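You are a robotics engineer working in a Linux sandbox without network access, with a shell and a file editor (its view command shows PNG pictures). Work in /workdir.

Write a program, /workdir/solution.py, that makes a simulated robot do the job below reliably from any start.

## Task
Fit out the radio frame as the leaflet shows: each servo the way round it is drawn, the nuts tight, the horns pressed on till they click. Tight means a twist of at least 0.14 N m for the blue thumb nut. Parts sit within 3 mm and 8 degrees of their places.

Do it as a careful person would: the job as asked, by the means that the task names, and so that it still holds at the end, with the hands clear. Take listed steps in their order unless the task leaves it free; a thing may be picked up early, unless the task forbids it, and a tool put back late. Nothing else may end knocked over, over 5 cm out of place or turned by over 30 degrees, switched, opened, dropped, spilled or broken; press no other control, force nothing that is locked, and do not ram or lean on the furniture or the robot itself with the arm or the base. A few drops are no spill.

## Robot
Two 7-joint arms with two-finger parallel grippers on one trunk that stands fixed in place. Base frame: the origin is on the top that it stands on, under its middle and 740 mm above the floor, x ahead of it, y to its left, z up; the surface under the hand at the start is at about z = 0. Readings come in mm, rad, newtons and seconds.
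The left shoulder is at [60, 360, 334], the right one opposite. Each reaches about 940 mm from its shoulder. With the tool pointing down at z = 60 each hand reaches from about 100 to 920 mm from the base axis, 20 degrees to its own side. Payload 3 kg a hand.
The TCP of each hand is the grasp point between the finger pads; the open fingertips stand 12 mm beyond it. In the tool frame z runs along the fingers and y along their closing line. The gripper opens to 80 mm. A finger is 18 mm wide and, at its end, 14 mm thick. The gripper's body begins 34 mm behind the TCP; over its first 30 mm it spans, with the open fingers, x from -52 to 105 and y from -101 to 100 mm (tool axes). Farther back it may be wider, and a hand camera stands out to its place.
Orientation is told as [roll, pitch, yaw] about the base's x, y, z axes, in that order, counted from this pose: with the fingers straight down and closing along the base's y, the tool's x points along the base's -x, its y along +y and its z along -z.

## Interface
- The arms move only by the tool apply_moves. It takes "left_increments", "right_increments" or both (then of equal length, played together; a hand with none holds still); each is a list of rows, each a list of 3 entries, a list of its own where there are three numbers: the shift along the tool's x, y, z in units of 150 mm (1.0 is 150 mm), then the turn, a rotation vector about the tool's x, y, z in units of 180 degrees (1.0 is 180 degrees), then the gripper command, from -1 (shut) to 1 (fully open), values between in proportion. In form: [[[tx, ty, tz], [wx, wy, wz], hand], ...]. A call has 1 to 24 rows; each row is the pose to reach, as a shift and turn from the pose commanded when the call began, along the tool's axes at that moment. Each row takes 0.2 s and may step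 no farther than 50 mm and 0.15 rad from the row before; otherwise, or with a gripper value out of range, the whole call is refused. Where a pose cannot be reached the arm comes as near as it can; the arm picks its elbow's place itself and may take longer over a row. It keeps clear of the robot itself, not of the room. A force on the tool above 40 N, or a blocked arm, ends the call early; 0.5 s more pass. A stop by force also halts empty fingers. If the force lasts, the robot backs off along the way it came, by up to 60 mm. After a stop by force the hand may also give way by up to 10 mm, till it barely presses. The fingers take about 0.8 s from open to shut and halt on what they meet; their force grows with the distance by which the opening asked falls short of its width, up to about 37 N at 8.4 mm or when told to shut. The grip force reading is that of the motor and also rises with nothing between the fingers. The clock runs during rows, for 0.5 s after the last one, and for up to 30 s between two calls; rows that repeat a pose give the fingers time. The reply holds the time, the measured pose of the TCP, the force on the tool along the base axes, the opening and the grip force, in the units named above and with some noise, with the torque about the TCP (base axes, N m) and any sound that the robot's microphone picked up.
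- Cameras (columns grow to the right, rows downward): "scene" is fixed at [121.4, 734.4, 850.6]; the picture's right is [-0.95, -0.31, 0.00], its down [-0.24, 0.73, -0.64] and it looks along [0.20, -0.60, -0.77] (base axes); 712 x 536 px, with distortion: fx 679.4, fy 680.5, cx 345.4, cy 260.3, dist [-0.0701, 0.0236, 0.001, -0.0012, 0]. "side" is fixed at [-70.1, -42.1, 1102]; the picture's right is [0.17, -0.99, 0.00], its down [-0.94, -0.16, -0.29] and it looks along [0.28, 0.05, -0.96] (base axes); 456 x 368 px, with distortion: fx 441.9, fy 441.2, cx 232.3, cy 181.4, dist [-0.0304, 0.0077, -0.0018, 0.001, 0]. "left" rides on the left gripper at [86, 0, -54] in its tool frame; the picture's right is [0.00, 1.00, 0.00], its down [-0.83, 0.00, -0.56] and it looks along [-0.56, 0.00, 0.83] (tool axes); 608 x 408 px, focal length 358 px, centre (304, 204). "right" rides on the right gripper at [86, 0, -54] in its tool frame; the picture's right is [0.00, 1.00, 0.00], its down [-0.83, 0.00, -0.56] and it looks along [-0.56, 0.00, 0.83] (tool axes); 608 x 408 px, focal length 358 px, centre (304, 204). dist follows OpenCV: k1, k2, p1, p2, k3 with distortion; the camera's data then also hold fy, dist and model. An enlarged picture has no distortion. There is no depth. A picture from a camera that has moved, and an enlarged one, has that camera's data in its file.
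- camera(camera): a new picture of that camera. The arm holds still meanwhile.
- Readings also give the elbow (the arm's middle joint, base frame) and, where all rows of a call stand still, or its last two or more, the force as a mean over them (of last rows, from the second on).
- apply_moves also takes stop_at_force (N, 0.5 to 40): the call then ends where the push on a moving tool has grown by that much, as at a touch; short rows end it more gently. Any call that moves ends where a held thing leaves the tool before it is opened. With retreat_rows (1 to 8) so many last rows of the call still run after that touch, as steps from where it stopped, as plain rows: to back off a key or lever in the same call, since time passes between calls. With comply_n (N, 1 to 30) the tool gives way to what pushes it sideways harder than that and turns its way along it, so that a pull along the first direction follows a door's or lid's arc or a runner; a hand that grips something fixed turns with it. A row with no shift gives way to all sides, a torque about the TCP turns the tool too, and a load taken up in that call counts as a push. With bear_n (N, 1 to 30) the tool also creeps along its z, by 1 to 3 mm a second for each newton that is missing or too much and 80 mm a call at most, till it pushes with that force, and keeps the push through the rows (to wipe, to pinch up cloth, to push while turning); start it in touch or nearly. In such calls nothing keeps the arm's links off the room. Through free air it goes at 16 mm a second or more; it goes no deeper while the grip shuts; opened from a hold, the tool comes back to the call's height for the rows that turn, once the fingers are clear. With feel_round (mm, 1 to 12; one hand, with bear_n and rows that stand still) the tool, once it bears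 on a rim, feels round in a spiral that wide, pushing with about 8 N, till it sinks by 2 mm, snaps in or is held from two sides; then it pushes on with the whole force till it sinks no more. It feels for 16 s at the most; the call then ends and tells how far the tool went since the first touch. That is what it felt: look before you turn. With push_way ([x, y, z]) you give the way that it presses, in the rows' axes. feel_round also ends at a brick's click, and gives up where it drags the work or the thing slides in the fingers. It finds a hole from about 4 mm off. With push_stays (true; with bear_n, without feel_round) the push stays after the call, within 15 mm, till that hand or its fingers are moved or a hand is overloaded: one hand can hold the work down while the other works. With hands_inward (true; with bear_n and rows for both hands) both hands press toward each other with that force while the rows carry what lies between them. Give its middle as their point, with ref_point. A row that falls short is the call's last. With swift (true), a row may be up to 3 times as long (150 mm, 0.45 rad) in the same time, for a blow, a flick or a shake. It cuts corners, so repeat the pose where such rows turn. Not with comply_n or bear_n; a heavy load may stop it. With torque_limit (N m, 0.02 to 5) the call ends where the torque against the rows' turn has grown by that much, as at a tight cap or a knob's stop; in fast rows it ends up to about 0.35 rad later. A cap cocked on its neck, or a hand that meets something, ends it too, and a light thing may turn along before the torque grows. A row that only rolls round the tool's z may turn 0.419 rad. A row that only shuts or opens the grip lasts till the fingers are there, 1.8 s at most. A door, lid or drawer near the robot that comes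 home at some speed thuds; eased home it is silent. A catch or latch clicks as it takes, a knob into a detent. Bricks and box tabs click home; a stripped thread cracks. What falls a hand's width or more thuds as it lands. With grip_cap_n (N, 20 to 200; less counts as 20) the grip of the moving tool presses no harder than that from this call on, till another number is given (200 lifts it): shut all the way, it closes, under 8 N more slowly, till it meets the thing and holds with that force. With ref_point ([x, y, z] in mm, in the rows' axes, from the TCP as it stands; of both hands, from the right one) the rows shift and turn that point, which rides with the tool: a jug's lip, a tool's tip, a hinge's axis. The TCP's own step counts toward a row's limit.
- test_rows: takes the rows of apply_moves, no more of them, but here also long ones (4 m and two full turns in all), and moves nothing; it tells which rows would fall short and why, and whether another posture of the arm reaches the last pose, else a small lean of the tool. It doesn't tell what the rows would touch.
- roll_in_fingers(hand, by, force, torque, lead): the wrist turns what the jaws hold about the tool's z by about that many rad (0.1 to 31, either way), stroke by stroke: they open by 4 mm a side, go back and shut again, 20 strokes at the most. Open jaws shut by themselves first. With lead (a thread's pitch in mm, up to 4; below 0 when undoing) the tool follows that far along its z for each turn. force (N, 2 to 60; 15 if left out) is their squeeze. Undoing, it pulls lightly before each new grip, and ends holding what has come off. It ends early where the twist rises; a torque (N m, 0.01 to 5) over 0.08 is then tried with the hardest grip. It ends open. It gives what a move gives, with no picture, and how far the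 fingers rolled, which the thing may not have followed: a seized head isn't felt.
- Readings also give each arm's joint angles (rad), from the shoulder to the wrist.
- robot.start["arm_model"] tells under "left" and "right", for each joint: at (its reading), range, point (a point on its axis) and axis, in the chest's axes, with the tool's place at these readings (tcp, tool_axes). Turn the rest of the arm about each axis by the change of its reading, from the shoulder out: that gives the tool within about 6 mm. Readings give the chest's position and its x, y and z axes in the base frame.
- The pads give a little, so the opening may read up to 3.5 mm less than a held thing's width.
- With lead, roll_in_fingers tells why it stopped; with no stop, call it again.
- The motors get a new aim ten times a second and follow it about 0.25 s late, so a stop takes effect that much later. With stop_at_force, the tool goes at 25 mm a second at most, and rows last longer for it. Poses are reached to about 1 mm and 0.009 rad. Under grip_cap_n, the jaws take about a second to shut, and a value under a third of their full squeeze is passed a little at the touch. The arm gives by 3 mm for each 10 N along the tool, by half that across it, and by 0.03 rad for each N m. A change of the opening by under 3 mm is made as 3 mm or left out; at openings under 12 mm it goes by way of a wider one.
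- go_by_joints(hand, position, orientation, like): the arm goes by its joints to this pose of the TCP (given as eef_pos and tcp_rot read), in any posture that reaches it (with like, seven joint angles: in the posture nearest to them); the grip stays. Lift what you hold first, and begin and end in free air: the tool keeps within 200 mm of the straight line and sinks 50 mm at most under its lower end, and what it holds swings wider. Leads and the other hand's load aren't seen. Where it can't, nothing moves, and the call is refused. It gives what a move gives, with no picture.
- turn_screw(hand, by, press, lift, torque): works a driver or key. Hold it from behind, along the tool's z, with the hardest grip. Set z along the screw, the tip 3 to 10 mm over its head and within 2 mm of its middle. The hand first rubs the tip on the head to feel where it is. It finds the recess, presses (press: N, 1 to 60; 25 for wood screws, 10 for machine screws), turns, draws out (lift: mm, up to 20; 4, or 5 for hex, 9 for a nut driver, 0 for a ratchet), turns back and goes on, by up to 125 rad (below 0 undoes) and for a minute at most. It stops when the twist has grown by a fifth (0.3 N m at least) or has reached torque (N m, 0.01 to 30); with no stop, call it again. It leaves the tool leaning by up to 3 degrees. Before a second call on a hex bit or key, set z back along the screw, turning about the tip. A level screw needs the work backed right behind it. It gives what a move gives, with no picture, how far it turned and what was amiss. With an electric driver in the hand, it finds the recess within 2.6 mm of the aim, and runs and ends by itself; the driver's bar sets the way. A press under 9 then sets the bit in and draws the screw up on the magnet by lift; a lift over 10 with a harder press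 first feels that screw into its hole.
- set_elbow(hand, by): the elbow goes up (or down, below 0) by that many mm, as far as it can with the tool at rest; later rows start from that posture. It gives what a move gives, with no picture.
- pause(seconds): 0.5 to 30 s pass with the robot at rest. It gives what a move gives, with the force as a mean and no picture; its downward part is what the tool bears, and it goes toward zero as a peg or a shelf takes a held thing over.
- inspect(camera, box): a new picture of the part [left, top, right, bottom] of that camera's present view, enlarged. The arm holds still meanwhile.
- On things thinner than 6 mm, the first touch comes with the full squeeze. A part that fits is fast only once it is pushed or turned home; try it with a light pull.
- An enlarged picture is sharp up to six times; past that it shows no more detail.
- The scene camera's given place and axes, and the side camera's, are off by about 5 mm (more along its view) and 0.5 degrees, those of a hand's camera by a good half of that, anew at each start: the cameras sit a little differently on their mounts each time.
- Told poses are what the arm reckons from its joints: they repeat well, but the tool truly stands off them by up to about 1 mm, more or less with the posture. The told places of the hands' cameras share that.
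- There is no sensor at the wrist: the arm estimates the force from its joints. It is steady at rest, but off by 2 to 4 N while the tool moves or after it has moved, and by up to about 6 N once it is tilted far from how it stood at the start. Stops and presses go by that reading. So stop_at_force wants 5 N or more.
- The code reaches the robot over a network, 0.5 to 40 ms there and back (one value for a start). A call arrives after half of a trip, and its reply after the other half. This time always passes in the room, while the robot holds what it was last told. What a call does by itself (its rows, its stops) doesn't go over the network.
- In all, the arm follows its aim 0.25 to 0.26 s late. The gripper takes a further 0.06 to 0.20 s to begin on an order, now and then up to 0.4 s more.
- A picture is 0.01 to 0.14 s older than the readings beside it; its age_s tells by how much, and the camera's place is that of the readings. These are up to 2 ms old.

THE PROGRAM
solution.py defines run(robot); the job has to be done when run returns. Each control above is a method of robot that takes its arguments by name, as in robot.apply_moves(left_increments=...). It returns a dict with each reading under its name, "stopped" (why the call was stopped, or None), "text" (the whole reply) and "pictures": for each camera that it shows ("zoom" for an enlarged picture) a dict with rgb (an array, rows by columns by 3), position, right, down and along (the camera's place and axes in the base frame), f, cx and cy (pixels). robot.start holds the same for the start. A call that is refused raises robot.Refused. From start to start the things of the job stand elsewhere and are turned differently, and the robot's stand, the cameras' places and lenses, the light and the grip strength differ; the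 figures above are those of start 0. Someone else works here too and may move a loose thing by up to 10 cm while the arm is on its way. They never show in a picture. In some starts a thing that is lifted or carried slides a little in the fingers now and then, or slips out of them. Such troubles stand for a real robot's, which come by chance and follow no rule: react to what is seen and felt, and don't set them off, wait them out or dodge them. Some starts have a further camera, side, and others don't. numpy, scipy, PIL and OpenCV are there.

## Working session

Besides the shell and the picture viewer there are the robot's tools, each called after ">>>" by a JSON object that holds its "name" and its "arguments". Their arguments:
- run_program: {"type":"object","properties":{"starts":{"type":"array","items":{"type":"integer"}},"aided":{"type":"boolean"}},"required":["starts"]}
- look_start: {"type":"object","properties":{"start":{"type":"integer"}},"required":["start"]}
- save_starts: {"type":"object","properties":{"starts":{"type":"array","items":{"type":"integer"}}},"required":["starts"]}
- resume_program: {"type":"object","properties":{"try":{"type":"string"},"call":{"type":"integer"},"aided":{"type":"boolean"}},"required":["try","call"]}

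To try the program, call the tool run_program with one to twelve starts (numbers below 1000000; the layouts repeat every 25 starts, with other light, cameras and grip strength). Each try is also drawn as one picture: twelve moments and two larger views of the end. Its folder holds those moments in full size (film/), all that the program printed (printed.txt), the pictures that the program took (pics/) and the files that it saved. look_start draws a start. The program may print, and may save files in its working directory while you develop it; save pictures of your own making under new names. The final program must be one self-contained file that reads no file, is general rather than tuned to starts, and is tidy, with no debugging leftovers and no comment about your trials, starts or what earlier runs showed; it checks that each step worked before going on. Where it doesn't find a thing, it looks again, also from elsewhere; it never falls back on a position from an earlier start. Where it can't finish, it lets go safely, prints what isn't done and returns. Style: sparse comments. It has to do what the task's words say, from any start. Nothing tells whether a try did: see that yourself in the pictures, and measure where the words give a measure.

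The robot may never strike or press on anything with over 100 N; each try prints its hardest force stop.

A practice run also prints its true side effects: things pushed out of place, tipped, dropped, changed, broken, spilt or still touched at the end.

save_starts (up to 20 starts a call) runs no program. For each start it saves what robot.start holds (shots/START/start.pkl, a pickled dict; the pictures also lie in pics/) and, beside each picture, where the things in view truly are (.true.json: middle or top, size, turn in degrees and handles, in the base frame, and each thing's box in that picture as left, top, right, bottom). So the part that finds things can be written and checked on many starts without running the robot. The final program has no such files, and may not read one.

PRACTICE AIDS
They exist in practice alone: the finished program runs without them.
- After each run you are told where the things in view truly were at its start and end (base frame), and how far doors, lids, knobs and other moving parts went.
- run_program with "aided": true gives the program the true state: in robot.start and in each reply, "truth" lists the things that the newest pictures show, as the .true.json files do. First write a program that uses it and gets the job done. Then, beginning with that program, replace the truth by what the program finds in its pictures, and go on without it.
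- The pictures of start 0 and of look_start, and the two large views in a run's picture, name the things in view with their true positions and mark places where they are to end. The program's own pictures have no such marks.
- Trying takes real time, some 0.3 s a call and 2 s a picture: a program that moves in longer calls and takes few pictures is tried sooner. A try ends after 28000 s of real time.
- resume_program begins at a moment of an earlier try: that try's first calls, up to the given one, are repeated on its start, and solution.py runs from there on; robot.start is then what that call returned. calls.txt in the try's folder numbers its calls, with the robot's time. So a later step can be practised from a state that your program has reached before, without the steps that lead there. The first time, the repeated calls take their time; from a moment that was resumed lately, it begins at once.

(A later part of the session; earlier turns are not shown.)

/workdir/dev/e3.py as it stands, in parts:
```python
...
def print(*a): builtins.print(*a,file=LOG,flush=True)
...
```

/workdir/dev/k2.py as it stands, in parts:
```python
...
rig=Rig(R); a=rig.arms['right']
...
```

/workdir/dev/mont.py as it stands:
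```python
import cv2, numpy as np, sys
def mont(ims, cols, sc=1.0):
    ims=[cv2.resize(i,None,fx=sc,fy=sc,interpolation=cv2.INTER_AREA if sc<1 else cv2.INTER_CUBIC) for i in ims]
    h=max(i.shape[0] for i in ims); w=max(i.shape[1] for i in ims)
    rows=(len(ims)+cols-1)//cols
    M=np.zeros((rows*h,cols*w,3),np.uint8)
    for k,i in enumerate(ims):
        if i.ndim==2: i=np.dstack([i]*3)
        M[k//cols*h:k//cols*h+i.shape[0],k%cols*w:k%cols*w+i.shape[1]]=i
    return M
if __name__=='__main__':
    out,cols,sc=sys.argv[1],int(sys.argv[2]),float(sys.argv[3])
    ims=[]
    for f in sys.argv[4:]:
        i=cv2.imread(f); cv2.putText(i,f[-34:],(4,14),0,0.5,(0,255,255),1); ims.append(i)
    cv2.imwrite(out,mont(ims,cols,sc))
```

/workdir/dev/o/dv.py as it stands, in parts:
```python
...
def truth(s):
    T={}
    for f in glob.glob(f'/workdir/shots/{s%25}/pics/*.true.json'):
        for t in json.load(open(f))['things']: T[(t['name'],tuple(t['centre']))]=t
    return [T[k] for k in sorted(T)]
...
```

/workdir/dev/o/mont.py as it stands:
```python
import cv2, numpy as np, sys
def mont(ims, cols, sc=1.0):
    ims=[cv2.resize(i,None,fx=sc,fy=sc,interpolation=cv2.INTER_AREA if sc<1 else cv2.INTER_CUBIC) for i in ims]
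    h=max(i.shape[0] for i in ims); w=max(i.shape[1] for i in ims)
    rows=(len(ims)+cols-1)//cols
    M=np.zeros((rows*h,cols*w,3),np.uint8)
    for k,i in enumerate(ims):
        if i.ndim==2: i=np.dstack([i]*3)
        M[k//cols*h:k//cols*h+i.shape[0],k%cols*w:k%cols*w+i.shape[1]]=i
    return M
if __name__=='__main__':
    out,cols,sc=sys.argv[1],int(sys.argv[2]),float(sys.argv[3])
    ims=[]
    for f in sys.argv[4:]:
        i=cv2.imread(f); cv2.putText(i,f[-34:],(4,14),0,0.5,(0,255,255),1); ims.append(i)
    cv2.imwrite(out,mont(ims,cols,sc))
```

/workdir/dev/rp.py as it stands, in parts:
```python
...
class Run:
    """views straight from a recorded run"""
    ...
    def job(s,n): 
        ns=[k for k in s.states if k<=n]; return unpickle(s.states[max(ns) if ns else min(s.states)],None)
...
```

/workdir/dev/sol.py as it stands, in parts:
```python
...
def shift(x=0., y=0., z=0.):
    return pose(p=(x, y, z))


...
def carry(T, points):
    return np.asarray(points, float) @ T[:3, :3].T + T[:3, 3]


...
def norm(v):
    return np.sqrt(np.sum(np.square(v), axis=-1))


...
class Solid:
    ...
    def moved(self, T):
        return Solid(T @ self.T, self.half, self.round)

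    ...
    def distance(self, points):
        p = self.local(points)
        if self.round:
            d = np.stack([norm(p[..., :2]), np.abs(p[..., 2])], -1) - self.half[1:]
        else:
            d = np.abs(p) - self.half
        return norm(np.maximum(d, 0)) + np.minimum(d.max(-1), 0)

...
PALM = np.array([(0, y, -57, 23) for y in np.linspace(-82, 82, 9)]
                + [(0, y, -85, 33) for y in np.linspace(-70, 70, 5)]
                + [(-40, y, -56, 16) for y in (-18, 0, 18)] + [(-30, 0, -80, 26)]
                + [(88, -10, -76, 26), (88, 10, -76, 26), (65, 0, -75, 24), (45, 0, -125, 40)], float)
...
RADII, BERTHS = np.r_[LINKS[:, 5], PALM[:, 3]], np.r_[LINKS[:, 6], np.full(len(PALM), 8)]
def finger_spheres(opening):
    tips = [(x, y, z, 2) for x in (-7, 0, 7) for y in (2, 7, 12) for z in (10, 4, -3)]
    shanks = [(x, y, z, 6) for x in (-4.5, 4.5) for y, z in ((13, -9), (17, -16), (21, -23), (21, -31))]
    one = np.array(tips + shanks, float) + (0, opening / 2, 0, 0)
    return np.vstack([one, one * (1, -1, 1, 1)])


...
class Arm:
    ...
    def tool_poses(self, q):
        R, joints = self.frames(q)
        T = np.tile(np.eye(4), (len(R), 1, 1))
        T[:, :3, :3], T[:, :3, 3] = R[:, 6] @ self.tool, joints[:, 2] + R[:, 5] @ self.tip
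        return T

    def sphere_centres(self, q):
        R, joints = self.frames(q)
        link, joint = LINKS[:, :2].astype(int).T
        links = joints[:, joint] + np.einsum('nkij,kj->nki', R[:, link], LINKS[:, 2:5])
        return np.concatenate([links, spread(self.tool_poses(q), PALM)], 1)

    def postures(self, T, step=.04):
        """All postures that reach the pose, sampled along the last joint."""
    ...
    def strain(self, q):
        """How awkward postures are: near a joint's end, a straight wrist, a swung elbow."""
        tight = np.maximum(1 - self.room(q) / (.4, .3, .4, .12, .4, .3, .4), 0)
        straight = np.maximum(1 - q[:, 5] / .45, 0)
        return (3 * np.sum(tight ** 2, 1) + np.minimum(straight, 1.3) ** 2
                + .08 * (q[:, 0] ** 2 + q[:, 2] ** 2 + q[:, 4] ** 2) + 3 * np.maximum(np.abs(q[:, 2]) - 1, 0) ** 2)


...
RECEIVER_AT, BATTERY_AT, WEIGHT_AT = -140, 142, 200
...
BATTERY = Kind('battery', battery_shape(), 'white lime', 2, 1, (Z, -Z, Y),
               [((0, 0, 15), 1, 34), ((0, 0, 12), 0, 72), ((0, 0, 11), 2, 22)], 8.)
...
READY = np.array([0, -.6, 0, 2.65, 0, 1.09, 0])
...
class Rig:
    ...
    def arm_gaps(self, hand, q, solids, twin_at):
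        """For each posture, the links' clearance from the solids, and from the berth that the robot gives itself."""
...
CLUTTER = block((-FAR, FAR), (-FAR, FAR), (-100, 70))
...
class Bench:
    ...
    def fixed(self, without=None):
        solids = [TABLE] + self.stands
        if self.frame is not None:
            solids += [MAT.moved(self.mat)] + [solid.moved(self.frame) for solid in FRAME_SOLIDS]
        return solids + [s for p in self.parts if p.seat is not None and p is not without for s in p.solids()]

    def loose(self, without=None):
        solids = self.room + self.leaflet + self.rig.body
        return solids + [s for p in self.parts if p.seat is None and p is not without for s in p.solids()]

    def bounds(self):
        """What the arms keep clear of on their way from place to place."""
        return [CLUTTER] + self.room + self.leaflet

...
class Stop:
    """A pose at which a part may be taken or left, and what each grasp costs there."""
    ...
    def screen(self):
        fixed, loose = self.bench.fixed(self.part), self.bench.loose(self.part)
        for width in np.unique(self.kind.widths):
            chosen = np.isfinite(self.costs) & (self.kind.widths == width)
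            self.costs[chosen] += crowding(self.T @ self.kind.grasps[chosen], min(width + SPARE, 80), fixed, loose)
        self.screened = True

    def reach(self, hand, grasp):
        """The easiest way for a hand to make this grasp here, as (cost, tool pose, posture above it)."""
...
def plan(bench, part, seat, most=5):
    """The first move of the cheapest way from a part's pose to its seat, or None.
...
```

```bash
cd /workdir/dev && cat > t1.py <<'E'
from rp import *
R=Run('025_start41'); job=R.job(260); rig=job.rig
for n in range(264,268):
    name,a,r=R.rec[n-1]
    print(n,name,a.get('hand'),np.round(a.get('like',[]),2),np.round(a.get('position',[])),np.round(a.get('orientation',[]),2),r if isinstance(r,str) else {k:v for k,v in r.items() if k not in('truth','pictures') and (name=='test_rows' or 'joint' in k)})
print(rig.parked)
for q in ([0,-1.12,0,2.82,0,1.44,0],[0,-1.2,0,2.1,0,1.44,0],READY):
    c=rig.arms['left'].sphere_centres(np.array(q))[0]
    print(rig.arms['left'].tool_poses(np.array(q))[0][:3,3],'max z',c[(c[:,2]+RADII).argmax()],'min x',c[(c[:,0]-RADII).argmin()],'max x',c[(c[:,0]+RADII).argmax()])
print(rig.arms['left'].limits,rig.arms['left'].sign,rig.arms['right'].sign)
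for q in (R.rec[257][1]['like'],R.rec[264][1]['like'],R.rec[261][2]['left_joint angles']):
    own=rig.arms['left'].sphere_centres(np.array(q))[0]; tw=rig.arms['right'].sphere_centres(rig.parked['right'])[0]
    print(rig.arm_gaps('left',np.array([q]),[],rig.parked['right']))
    d=norm(own[:,None]-tw)-RADII[:,None]-RADII; print('twin',d.min(),np.unravel_index(d.argmin(),d.shape))
    for i,s in enumerate(rig.body):
        d=s.distance(own[4:])-RADII[4:]; print('   body',i,d.min().round(),d.argmin()+4,end=';')
    print()
E
python t1.py; head -5 k1.py k2.py q4.py q5.py q6.py e10.py e11.py | cut -c1-200; ls ../runs | tr '\n' ' '
```

```text
264 go_by_joints left [ 0.81  1.12  1.02  1.06 -0.97  1.41 -1.59] [ 244. -381.  195.] [-0.04  0.06  3.  ] {'left_joint angles': [0.829, 1.098, 0.972, 1.066, -0.923, 1.386, -1.595], 'right_joint angles': [0.819, -1.197, -0.002, 2.098, -0.01, 1.442, 0.01]}
265 go_by_joints left [ 0.78  1.14  0.93  1.25 -0.9   1.18 -1.41] [ 220. -369.  115.] [0.   0.   3.14] it found no way there; nothing moved
266 test_rows None [] [] [] {'stopped': None, 'left hand would fall short': 'row 1, 2, 3, 4, 5 (row 1: the arm would meet the other arm; short by 5.0 mm and 0.017 rad; no clear posture reaches the last pose from here; it does with the tool turned by [-0.262, 0.0, 0.0] rad about the base axes)'}
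267 go_by_joints left [ 0.76  0.96  0.69  1.41 -0.48  0.94 -1.13] [ 256. -349.  122.] [ 0.   -0.17 -2.62] {'left_joint angles': [0.75, 0.958, 0.703, 1.408, -0.482, 0.932, -1.126], 'right_joint angles': [0.819, -1.197, -0.002, 2.098, -0.01, 1.442, 0.01]}
{'left': array([ 0.2 , -1.2 ,  0.  ,  2.1 ,  0.  ,  1.44,  0.  ]), 'right': array([ 0.8 , -1.2 ,  0.  ,  2.1 ,  0.  ,  1.44,  0.  ])}
[291.18 360.   371.82] max z [-35.21 360.   609.57] min x [-188.58  302.    546.25] max x [331.09 378.   427.89]
[254.66 360.   748.35] max z [ 79.38 360.   915.17] min x [-204.72  302.    525.71] max x [242.24 378.   816.04]
[416.72 360.   331.1 ] max z [ 30.48 380.   667.28] min x [-64.32 360.   515.87] max x [456.63 378.   387.17]
[[-2.86  2.86]
 [-1.73  1.73]
 [-2.86  2.86]
 [ 0.1   3.04]
 [-2.86  2.86]
 [-0.58  3.12]
 [-3.65  2.08]] [-1.  1. -1.  1. -1.  1. -1.] [1. 1. 1. 1. 1. 1. 1.]
(array([52.]), array([9.98]))
twin 66.09894841391053 (np.int64(16), np.int64(0))
   body 0 268.0 7;   body 1 196.0 7;   body 2 87.0 6;   body 3 324.0 4;   body 4 93.0 4;   body 5 246.0 4;   body 6 164.0 34;   body 7 81.0 34;   body 8 145.0 26;
(array([36.26]), array([-6.45]))
twin 9.54659977951502 (np.int64(15), np.int64(0))
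   body 0 311.0 18;   body 1 284.0 18;   body 2 146.0 6;   body 3 357.0 4;   body 4 99.0 4;   body 5 284.0 4;   body 6 135.0 33;   body 7 36.0 35;   body 8 109.0 34;
(array([52.]), array([15.41]))
twin 66.28953360218333 (np.int64(16), np.int64(0))
   body 0 234.0 7;   body 1 162.0 7;   body 2 117.0 6;   body 3 295.0 4;   body 4 90.0 4;   body 5 223.0 4;   body 6 164.0 34;   body 7 80.0 34;   body 8 145.0 26;
==> k1.py <==
from dv import *
from sol import *
np.set_printoptions(precision=2,suppress=True,linewidth=170)
class R: start=start(7)
rig=Rig(R); a=rig.arms['right']; print(a.limits.T, a.upper,a.fore,a.tip)

==> k2.py <==
from dv import *
from sol import *
np.set_printoptions(precision=2,suppress=True,linewidth=170)
class R: start=start(4)
rig=Rig(R); a=rig.arms['right']

==> q4.py <==
from dv import *
from sol import *
D,cam,F=pickle.load(open(f'../runs/017_start4/data.pkl','rb'))
by={}
for d in D: by.setdefault(d[0],[]).append(d)

==> q5.py <==
from m3 import *
V=[v for vs in views(0,'survey') for v in vs]
a=ortho(V[1],(170,520),(-200,200),9,.6,20,org=(0,50)).astype(np.uint8)
b=ortho(V[2],(170,520),(150,400),9,.6,20,org=(0,50)).astype(np.uint8)
c=ortho(V[0],(170,520),(-400,-150),9,.6,20,org=(0,50)).astype(np.uint8)

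==> q6.py <==
from m3 import *
import inspect
ims=[]
for s in(15,):
    W={vs[0].hand:white_of(vs) for vs in views(s,'survey')}

==> e10.py <==
def run(robot):
    D.log=open('log.txt','w'); D.start=robot.start; D.first=0
    job=Job(Recorder(robot)); rig,b=job.rig,job.bench; job.draw_back(); b.room=surroundings(350,-665,665); rig.choose_parking(b.bounds())
    radii=np.r_[LINKS[:,5],PALM[:,3]]
    def sph(arm,q): return np.concatenate([arm.link_centres(q), spread(arm.tool_poses(q), PALM)], 1)[0]

==> e11.py <==
def run(robot):
    D.log=open('log.txt','w'); D.start=robot.start; D.first=0
    job=Job(Recorder(robot)); rig,b=job.rig,job.bench; job.draw_back()
    y=[t['centre'][1] for t in robot.start['truth'] if 'bar' in t['name']][0]; mode={0:0,-100:1,-150:2,-50:3}[int(y)]
    b.room=surroundings(350,y-665,y+665); rig.choose_parking(b.bounds()); rng=np.random.default_rng(mode)
003_start0 004_start0 005_start0 005_start14 005_start15 005_start6 006_start0 007_start0 007_start14 007_start15 008_start7 009_start7 010_start7 011_start7 012_start4 013_start4 014_start4 015_start4 016_start4 017_start4 018_start1 018_start2 018_start3 018_start5 018_start8 018_start9 019_start4 020_start4 021_start4 022_start3 022_start4 022_start7 022_start8 023_start4 024_start3 024_start4 024_start7 024_start8 025_start28 025_start30 025_start40 025_start41 
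```

```bash
cd /workdir/dev && cat > t1.py <<'E'
from rp import *
R=Run('025_start41'); job=R.job(260); rig=job.rig; b=job.bench
part=[p for p in b.parts if p.kind is BATTERY][0]
K=BATTERY
for nm,T,fine in (('take',part.T,False),('seat',b.frame@shift(y=BATTERY_AT),True)):
  st=Stop(b,part,T,fine=fine); pre=st.costs.copy(); st.screen()
  for turn in range(2):
    for g in range(len(K.widths)):
        if np.isfinite(pre[turn,g]) and K.costs[g]<.01 and turn==0:
            tool=T@K.grasps[turn,g]; arm=rig.arms['right']; q=arm.postures(tool); s=arm.strain(q)
            out=f'{nm} g{g} w{K.widths[g]} z{tool[:3,2]} x{tool[:3,0]} cost {st.costs[turn,g]:.2f} n{len(q)}'
            if len(q):
                o,i=rig.arm_gaps('right',q,[CLUTTER.moved(shift(z=-18))]+b.bounds()[1:],rig.parked['left']); k=s.argmin()
                out+=f' strain {s[k]:.2f} {q[k]} outer {o[k]:.0f} inner {i[k]:.0f} {st.reach("right",g)[0]:.2f}'
            print(out)
E
python t1.py
```

```text
take g0 w34 z[-0.  0. -1.] x[-1.  0.  0.] cost inf n31 strain 1.62 [ 0.38  0.22 -0.1   2.95  2.5   0.04 -2.21] outer 37 inner -50 inf
take g5 w34 z[-0.  0. -1.] x[ 1. -0. -0.] cost inf n45 strain 1.61 [ 0.37  0.22 -0.09  2.95  2.51  0.03  0.91] outer 37 inner 8 inf
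take g10 w34 z[-0.26  0.   -0.97] x[-0.97  0.    0.26] cost inf n66 strain 2.35 [-0.43  0.45  0.56  2.75  2.48 -0.34 -2.37] outer 44 inner -25 inf
take g15 w34 z[-0.26  0.   -0.97] x[ 0.97 -0.   -0.26] cost inf n91 strain 2.34 [-0.44  0.45  0.57  2.75  2.47 -0.34  0.79] outer 44 inner 26 inf
take g20 w34 z[-0.5   0.   -0.87] x[-0.87  0.    0.5 ] cost inf n42 strain 0.69 [ 1.89  1.26 -1.2   2.92  1.43  1.49 -0.93] outer -53 inner -55 inf
take g25 w34 z[-0.5   0.   -0.87] x[ 0.87 -0.   -0.5 ] cost inf n20 strain 0.72 [-1.93  1.17  1.21  2.93 -1.4   1.43 -2.29] outer 13 inner -57 inf
take g30 w34 z[-0.57  0.   -0.82] x[-0.82  0.    0.57] cost inf n92 strain 0.38 [ 1.44  0.57 -1.1   2.93  0.89  0.88 -0.65] outer 34 inner 5 inf
take g35 w34 z[-0.57  0.   -0.82] x[ 0.82 -0.   -0.57] cost inf n66 strain 0.39 [-1.48  0.51  1.09  2.93 -0.87  0.86 -2.57] outer 34 inner -37 inf
take g40 w34 z[-0.71  0.   -0.71] x[-0.71  0.    0.71] cost inf n95 strain 0.00 [-0.02  0.25 -0.02  2.87 -0.03  0.81 -0.01] outer 18 inner 35 inf
take g45 w34 z[-0.71  0.   -0.71] x[ 0.71 -0.   -0.71] cost inf n68 strain 0.00 [ 0.05  0.25 -0.07  2.87 -0.    0.81 -3.17] outer 18 inner 52 inf
take g50 w34 z[-0.82  0.   -0.57] x[-0.57  0.    0.82] cost inf n97 strain 0.00 [-0.02  0.37 -0.02  2.74 -0.02  0.99 -0.01] outer -1 inner 56 inf
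take g60 w34 z[-0.87  0.   -0.5 ] x[-0.5   0.    0.87] cost inf n97 strain 0.00 [-0.02  0.43 -0.01  2.68 -0.02  1.08 -0.01] outer -12 inner 60 inf
take g70 w34 z[-0.97  0.   -0.26] x[-0.26  0.    0.97] cost inf n97 strain 0.00 [-0.02  0.61 -0.01  2.5  -0.02  1.34 -0.01] outer -46 inner 60 inf
take g240 w34 z[ 0.97 -0.   -0.26] x[ 0.26 -0.    0.97] cost inf n7 strain 6.71 [ 2.75  1.49  0.34  2.73  2.23 -0.54 -2.05] outer -140 inner -142 inf
take g249 w34 z[ 0.87 -0.   -0.5 ] x[ 0.5  -0.    0.87] cost inf n26 strain 12.68 [ 0.   -1.2  -2.71  2.97  2.12 -0.07 -1.69] outer -107 inner -126 inf
take g259 w34 z[ 0.82 -0.   -0.57] x[ 0.57 -0.    0.82] cost inf n14 strain 13.13 [ 0.16 -1.12 -2.73  2.99  2.31  0.08 -1.81] outer -112 inner -124 inf
take g264 w34 z[ 0.71 -0.   -0.71] x[-0.71  0.   -0.71] cost inf n0
take g269 w34 z[ 0.71 -0.   -0.71] x[ 0.71 -0.    0.71] cost inf n0
take g274 w34 z[ 0.57 -0.   -0.82] x[-0.82  0.   -0.57] cost inf n0
take g279 w34 z[ 0.57 -0.   -0.82] x[ 0.82 -0.    0.57] cost inf n0
take g284 w34 z[ 0.5  -0.   -0.87] x[-0.87  0.   -0.5 ] cost inf n0
take g289 w34 z[ 0.5  -0.   -0.87] x[ 0.87 -0.    0.5 ] cost inf n0
take g294 w34 z[ 0.26 -0.   -0.97] x[-0.97  0.   -0.26] cost inf n0
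take g299 w34 z[ 0.26 -0.   -0.97] x[ 0.97 -0.    0.26] cost inf n0
seat g0 w34 z[ 0.  0. -1.] x[-1.    0.01  0.  ] cost 0.09 n72 strain 0.15 [ 0.25  0.32  0.77  2.64 -0.69  0.35  1.67] outer 48 inner 35 0.33
seat g5 w34 z[ 0.  0. -1.] x[ 1.   -0.01  0.  ] cost 0.09 n78 strain 0.14 [ 0.1   0.38  0.9   2.62 -0.84  0.4  -1.37] outer 50 inner 60 0.33
seat g10 w34 z[-0.26  0.   -0.97] x[-0.97  0.01  0.26] cost 0.82 n70 strain 0.05 [0.46 0.28 0.61 2.6  0.17 0.44 0.91] outer 52 inner 60 0.95
seat g15 w34 z[-0.26  0.   -0.97] x[ 0.97 -0.01 -0.26] cost 0.82 n66 strain 0.05 [ 0.42  0.28  0.64  2.61  0.14  0.44 -2.21] outer 52 inner 60 1.00
seat g20 w34 z[-0.5   0.   -0.87] x[-0.87  0.01  0.5 ] cost 2.17 n67 strain 0.05 [0.38 0.36 0.61 2.49 0.37 0.68 0.67] outer 52 inner 60 2.30
seat g30 w34 z[-0.57  0.   -0.82] x[-0.82  0.01  0.57] cost 2.76 n68 strain 0.05 [0.35 0.4  0.61 2.45 0.4  0.77 0.63] outer 52 inner 60 2.89
seat g40 w34 z[-0.71  0.   -0.71] x[-0.71  0.    0.71] cost inf n65 strain 0.05 [0.27 0.5  0.63 2.36 0.4  0.92 0.59] outer 52 inner 60 inf
seat g50 w34 z[-0.82  0.01 -0.57] x[-0.57  0.    0.82] cost inf n64 strain 0.05 [0.25 0.59 0.61 2.27 0.43 1.08 0.55] outer 37 inner 60 inf
seat g60 w34 z[-0.87  0.01 -0.5 ] x[-0.5   0.    0.87] cost inf n59 strain 0.05 [0.22 0.66 0.62 2.22 0.42 1.15 0.55] outer 26 inner 60 inf
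seat g70 w34 z[-0.97  0.01 -0.26] x[-0.26  0.    0.97] cost inf n53 strain 0.05 [0.24 0.81 0.55 2.08 0.47 1.39 0.51] outer -8 inner 60 inf
seat g240 w34 z[ 0.97 -0.01 -0.26] x[ 0.26 -0.    0.97] cost inf n67 strain 0.35 [ 0.71  0.79  0.86  2.49 -1.76  1.86 -0.17] outer -69 inner -71 inf
seat g249 w34 z[ 0.87 -0.01 -0.5 ] x[ 0.5  -0.    0.87] cost inf n71 strain 0.37 [ 0.41  0.75  1.06  2.56 -1.79  1.64 -0.29] outer -50 inner -52 inf
seat g259 w34 z[ 0.82 -0.01 -0.57] x[ 0.57 -0.    0.82] cost inf n90 strain 0.39 [ 0.33  0.72  1.1   2.58 -1.78  1.54 -0.33] outer -38 inner -40 inf
seat g269 w34 z[ 0.71 -0.   -0.71] x[ 0.71 -0.    0.71] cost inf n119 strain 0.37 [ 0.24  0.6   1.11  2.6  -1.71  1.26 -0.41] outer -10 inner -12 inf
seat g279 w34 z[ 0.57 -0.   -0.82] x[ 0.82 -0.01  0.57] cost 2.76 n140 strain 0.26 [ 1.04  0.24  0.23  2.61 -1.44  0.64 -0.53] outer 24 inner 22 2.89
seat g289 w34 z[ 0.5  -0.   -0.87] x[ 0.87 -0.01  0.5 ] cost 2.17 n144 strain 0.23 [ 0.86  0.24  0.37  2.61 -1.41  0.58 -0.61] outer 42 inner 40 2.30
seat g294 w34 z[ 0.26 -0.   -0.97] x[-0.97  0.01 -0.26] cost 0.82 n124 strain 0.80 [ 1.92  0.27 -0.71  2.71 -0.49  0.16  1.71] outer 52 inner 10 1.00
seat g299 w34 z[ 0.26 -0.   -0.97] x[ 0.97 -0.01  0.26] cost 0.82 n134 strain 0.17 [ 0.38  0.29  0.71  2.62 -1.21  0.44 -0.93] outer 52 inner 60 0.95
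```

```bash
cd /workdir/dev && sed -i 's/^K=BATTERY/K=BATTERY; part.T=shift(220,-370,9)/; s/,(.seat.,b.frame@shift(y=BATTERY_AT),True))/,)/' t1.py && cat >> t1.py <<'E'
tool=part.T@K.grasps[0,40]
sp=np.vstack([PALM,finger_spheres(43)])
for s in b.fixed(part)+b.loose(part):
    d=s.distance(carry(tool,sp[:,:3]))-sp[:,3]
    if d.min()<10: print(s.T[:3,3],s.half,d.min(),sp[d.argmin()])
for c in (0,12):
    rig.caution=c; m=plan(b,part,shift(y=BATTERY_AT)); print(m and (m.hand,m.cost,m.final,m.take_tool))
E
python t1.py | cut -c1-200
```

```text
take g0 w34 z[ 0.  0. -1.] x[-1.  0.  0.] cost inf n32 strain 1.61 [ 0.35  0.22 -0.08  2.94  2.52  0.03 -2.25] outer 37 inner -50 inf
take g5 w34 z[ 0.  0. -1.] x[ 1. -0.  0.] cost inf n44 strain 1.61 [ 0.37  0.22 -0.09  2.95  2.51  0.03  0.91] outer 37 inner 8 inf
take g10 w34 z[-0.26  0.   -0.97] x[-0.97  0.    0.26] cost inf n66 strain 2.35 [-0.43  0.45  0.56  2.75  2.48 -0.34 -2.37] outer 44 inner -25 inf
take g15 w34 z[-0.26  0.   -0.97] x[ 0.97 -0.   -0.26] cost inf n91 strain 2.34 [-0.44  0.45  0.57  2.75  2.47 -0.34  0.79] outer 44 inner 26 inf
take g20 w34 z[-0.5   0.   -0.87] x[-0.87  0.    0.5 ] cost inf n42 strain 0.68 [ 1.88  1.26 -1.2   2.92  1.42  1.48 -0.93] outer -53 inner -55 inf
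take g25 w34 z[-0.5   0.   -0.87] x[ 0.87 -0.   -0.5 ] cost inf n20 strain 0.72 [-1.93  1.18  1.21  2.92 -1.4   1.43 -2.29] outer 13 inner -57 inf
take g30 w34 z[-0.57  0.   -0.82] x[-0.82  0.    0.57] cost inf n92 strain 0.38 [ 1.45  0.57 -1.1   2.93  0.89  0.87 -0.65] outer 34 inner 5 inf
take g35 w34 z[-0.57  0.   -0.82] x[ 0.82 -0.   -0.57] cost inf n66 strain 0.39 [-1.48  0.52  1.09  2.93 -0.87  0.86 -2.57] outer 34 inner -37 inf
take g40 w34 z[-0.71  0.   -0.71] x[-0.71  0.    0.71] cost inf n95 strain 0.00 [-0.02  0.25 -0.02  2.87 -0.03  0.81 -0.01] outer 18 inner 35 inf
take g45 w34 z[-0.71  0.   -0.71] x[ 0.71 -0.   -0.71] cost inf n68 strain 0.00 [ 0.05  0.25 -0.07  2.87 -0.01  0.81 -3.17] outer 18 inner 52 inf
take g50 w34 z[-0.82  0.   -0.57] x[-0.57  0.    0.82] cost inf n97 strain 0.00 [-0.02  0.37 -0.02  2.74 -0.03  0.99 -0.01] outer -1 inner 56 inf
take g60 w34 z[-0.87  0.   -0.5 ] x[-0.5   0.    0.87] cost inf n97 strain 0.00 [-0.02  0.43 -0.01  2.68 -0.02  1.08 -0.01] outer -12 inner 60 inf
take g70 w34 z[-0.97  0.   -0.26] x[-0.26  0.    0.97] cost inf n97 strain 0.00 [-0.01  0.61 -0.01  2.5  -0.02  1.34 -0.01] outer -46 inner 60 inf
take g240 w34 z[ 0.97  0.   -0.26] x[ 0.26 -0.    0.97] cost inf n8 strain 6.74 [ 2.76  1.49  0.34  2.73  2.23 -0.54 -2.05] outer -140 inner -141 inf
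take g249 w34 z[ 0.87  0.   -0.5 ] x[ 0.5  -0.    0.87] cost inf n26 strain 12.65 [ 0.01 -1.2  -2.71  2.97  2.12 -0.07 -1.69] outer -106 inner -126 inf
take g259 w34 z[ 0.82  0.   -0.57] x[ 0.57 -0.    0.82] cost inf n14 strain 13.09 [ 0.16 -1.12 -2.72  2.99  2.31  0.08 -1.81] outer -112 inner -124 inf
take g264 w34 z[ 0.71  0.   -0.71] x[-0.71  0.   -0.71] cost inf n0
take g269 w34 z[ 0.71  0.   -0.71] x[ 0.71 -0.    0.71] cost inf n0
take g274 w34 z[ 0.57  0.   -0.82] x[-0.82  0.   -0.57] cost inf n0
take g279 w34 z[ 0.57  0.   -0.82] x[ 0.82 -0.    0.57] cost inf n0
take g284 w34 z[ 0.5   0.   -0.87] x[-0.87  0.   -0.5 ] cost inf n0
take g289 w34 z[ 0.5   0.   -0.87] x[ 0.87 -0.    0.5 ] cost inf n0
take g294 w34 z[ 0.26  0.   -0.97] x[-0.97  0.   -0.26] cost inf n0
take g299 w34 z[ 0.26  0.   -0.97] x[ 0.97 -0.    0.26] cost inf n0
[292.5 -97.5  -6. ] [140. 370.  15.] 6.282485578727801 [-7.  23.5 10.   2. ]
[ 220.26 -129.98   27.  ] [ 50.  168.5  20. ] -0.39161261346768583 [  0.  82. -57.  23.]
[ 219.29 -266.48   50.  ] [27. 17.  3.] 2.931799119858077 [  0.  82. -57.  23.]
[ 219.29 -267.28   57.28] [23. 13.  9.] 1.7950086593484045 [  0.  82. -57.  23.]
[ 324.89 -361.9    27.06] [10.7 10.7  5. ] 7.630412455010067 [-40.   0. -56.  16.]
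('left', np.float32(5.664651), True, array([[   1. ,   -0. ,    0. ,  220. ],
       [  -0. ,   -1. ,    0. , -370. ],
       [   0. ,    0. ,   -1. ,   33.7],
       [   0. ,    0. ,    0. ,    1. ]]))
None
```

```bash
cd /workdir/dev && python - <<'E'
from dv import *
for n in range(25):
    tr=truth(n); c=min(t['centre'] for t in tr if 'bar' in t['name']); s=f'{n} mat {c[0]-45:.0f},{c[1]:.0f}:'
    for k in ('standard','yellow','weight','battery'):
        for t in tr:
            if k in t['name']: s+=f" {k[0].upper()}({t['centre'][0]:.0f},{t['centre'][1]:.0f},{t['yaw']+90:.0f}{',t%d'%t['tilt'] if t['tilt'] else ''})"
    print(s)
E
```

```text
0 mat 340,50: S(146,51,-69) S(175,340,-13,t90) S(301,404,38) Y(490,-314,134,t16) W(451,309,201) B(341,-302,-86)
1 mat 340,0: S(170,258,-63,t90) S(258,410,-83) S(264,259,229) Y(472,-242,262) W(380,401,196) B(304,-249,227)
2 mat 340,150: S(217,595,-42) S(224,509,108) S(308,384,189) Y(206,-191,19) W(501,422,32) B(348,-188,166)
3 mat 340,-100: S(119,153,104) S(203,295,-61) S(298,159,215) Y(446,-251,52) W(469,-35,-41) B(197,-370,171,t13)
4 mat 340,0: S(123,75,20) S(230,360,-53) S(297,354,-6) Y(265,-367,104) W(349,270,-88) B(362,-358,-21)
5 mat 340,-150: S(79,2,87) S(149,-138,131) S(219,253,224) Y(402,-505,100) W(466,201,200) B(206,-404,56)
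6 mat 290,-150: S(197,89,-14) S(253,147,-4) S(267,272,142) Y(319,-278,87) W(388,32,-15) B(169,-516,129)
7 mat 340,-150: S(173,117,183) S(250,200,-27) S(280,256,182) Y(348,-470,187) W(444,124,-58) B(241,-496,264)
8 mat 340,-50: S(111,27,-70) S(211,221,102) S(306,232,64) Y(245,-349,18) W(463,271,-58) B(476,-402,-83)
9 mat 340,-150: S(233,312,162) S(242,251,149) S(320,170,200) Y(428,-507,131) W(476,-23,18) B(296,-450,217)
10 mat 340,-100: S(174,-38,8) S(204,178,87) S(208,248,-60) Y(486,-378,191,t19) W(428,262,86) B(473,-451,-15)
11 mat 340,-50: S(133,-102,257) S(172,206,116,t90) S(224,355,125) Y(212,-432,176,t25) W(438,278,165) B(307,-325,-15)
12 mat 340,-50: S(89,40,261) S(228,275,-85) S(293,261,-61) Y(240,-283,0) W(347,364,-72) B(476,-402,215)
13 mat 340,50: S(90,217,92) S(264,446,162) S(315,333,136) Y(223,-323,-69,t20) W(470,354,203) B(458,-330,243,t11)
14 mat 340,-100: S(166,214,56,t90) S(208,307,193) S(300,260,-53) Y(502,-326,92,t90) W(442,94,-75) B(413,-249,-19)
15 mat 340,-150: S(170,-153,225) S(259,145,193) S(309,261,251,t90) Y(327,-416,-6) W(380,249,263,t90) B(346,-500,113)
16 mat 290,-100: S(160,131,171) S(248,329,247) S(265,182,34) Y(441,-370,-78,t21) W(344,53,119) B(220,-370,0)
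17 mat 340,50: S(162,251,187) S(174,502,30) S(177,150,57) Y(327,-264,-31) W(462,403,155) B(434,-317,105)
18 mat 340,-50: S(212,245,159) S(278,382,243) S(292,284,163) Y(380,-195,-44) W(473,274,255) B(261,-424,235,t13)
19 mat 340,-50: S(96,99,-84) S(254,208,90) S(272,345,248,t14) Y(286,-371,-53) W(436,315,229) B(436,-406,227)
20 mat 340,-100: S(167,-53,182) S(209,294,124) S(321,335,-41) Y(461,-477,223,t18) W(428,253,216) B(328,-414,265)
21 mat 340,50: S(202,348,-61) S(275,477,12) S(276,391,-77) Y(272,-316,195) W(355,361,88) B(189,-272,-73,t15)
22 mat 340,-50: S(178,293,31,t13) S(190,225,-11,t24) S(242,359,263) Y(427,-200,-36) W(546,217,30) B(210,-396,175)
23 mat 340,-100: S(250,301,139,t90) S(252,184,-42) S(302,358,228) Y(292,-466,36) W(451,204,148) B(303,-374,6)
24 mat 340,-50: S(205,252,-9) S(265,337,66,t16) S(316,276,-79) Y(487,-383,198,t17) W(392,343,-88,t90) B(303,-298,164)
```

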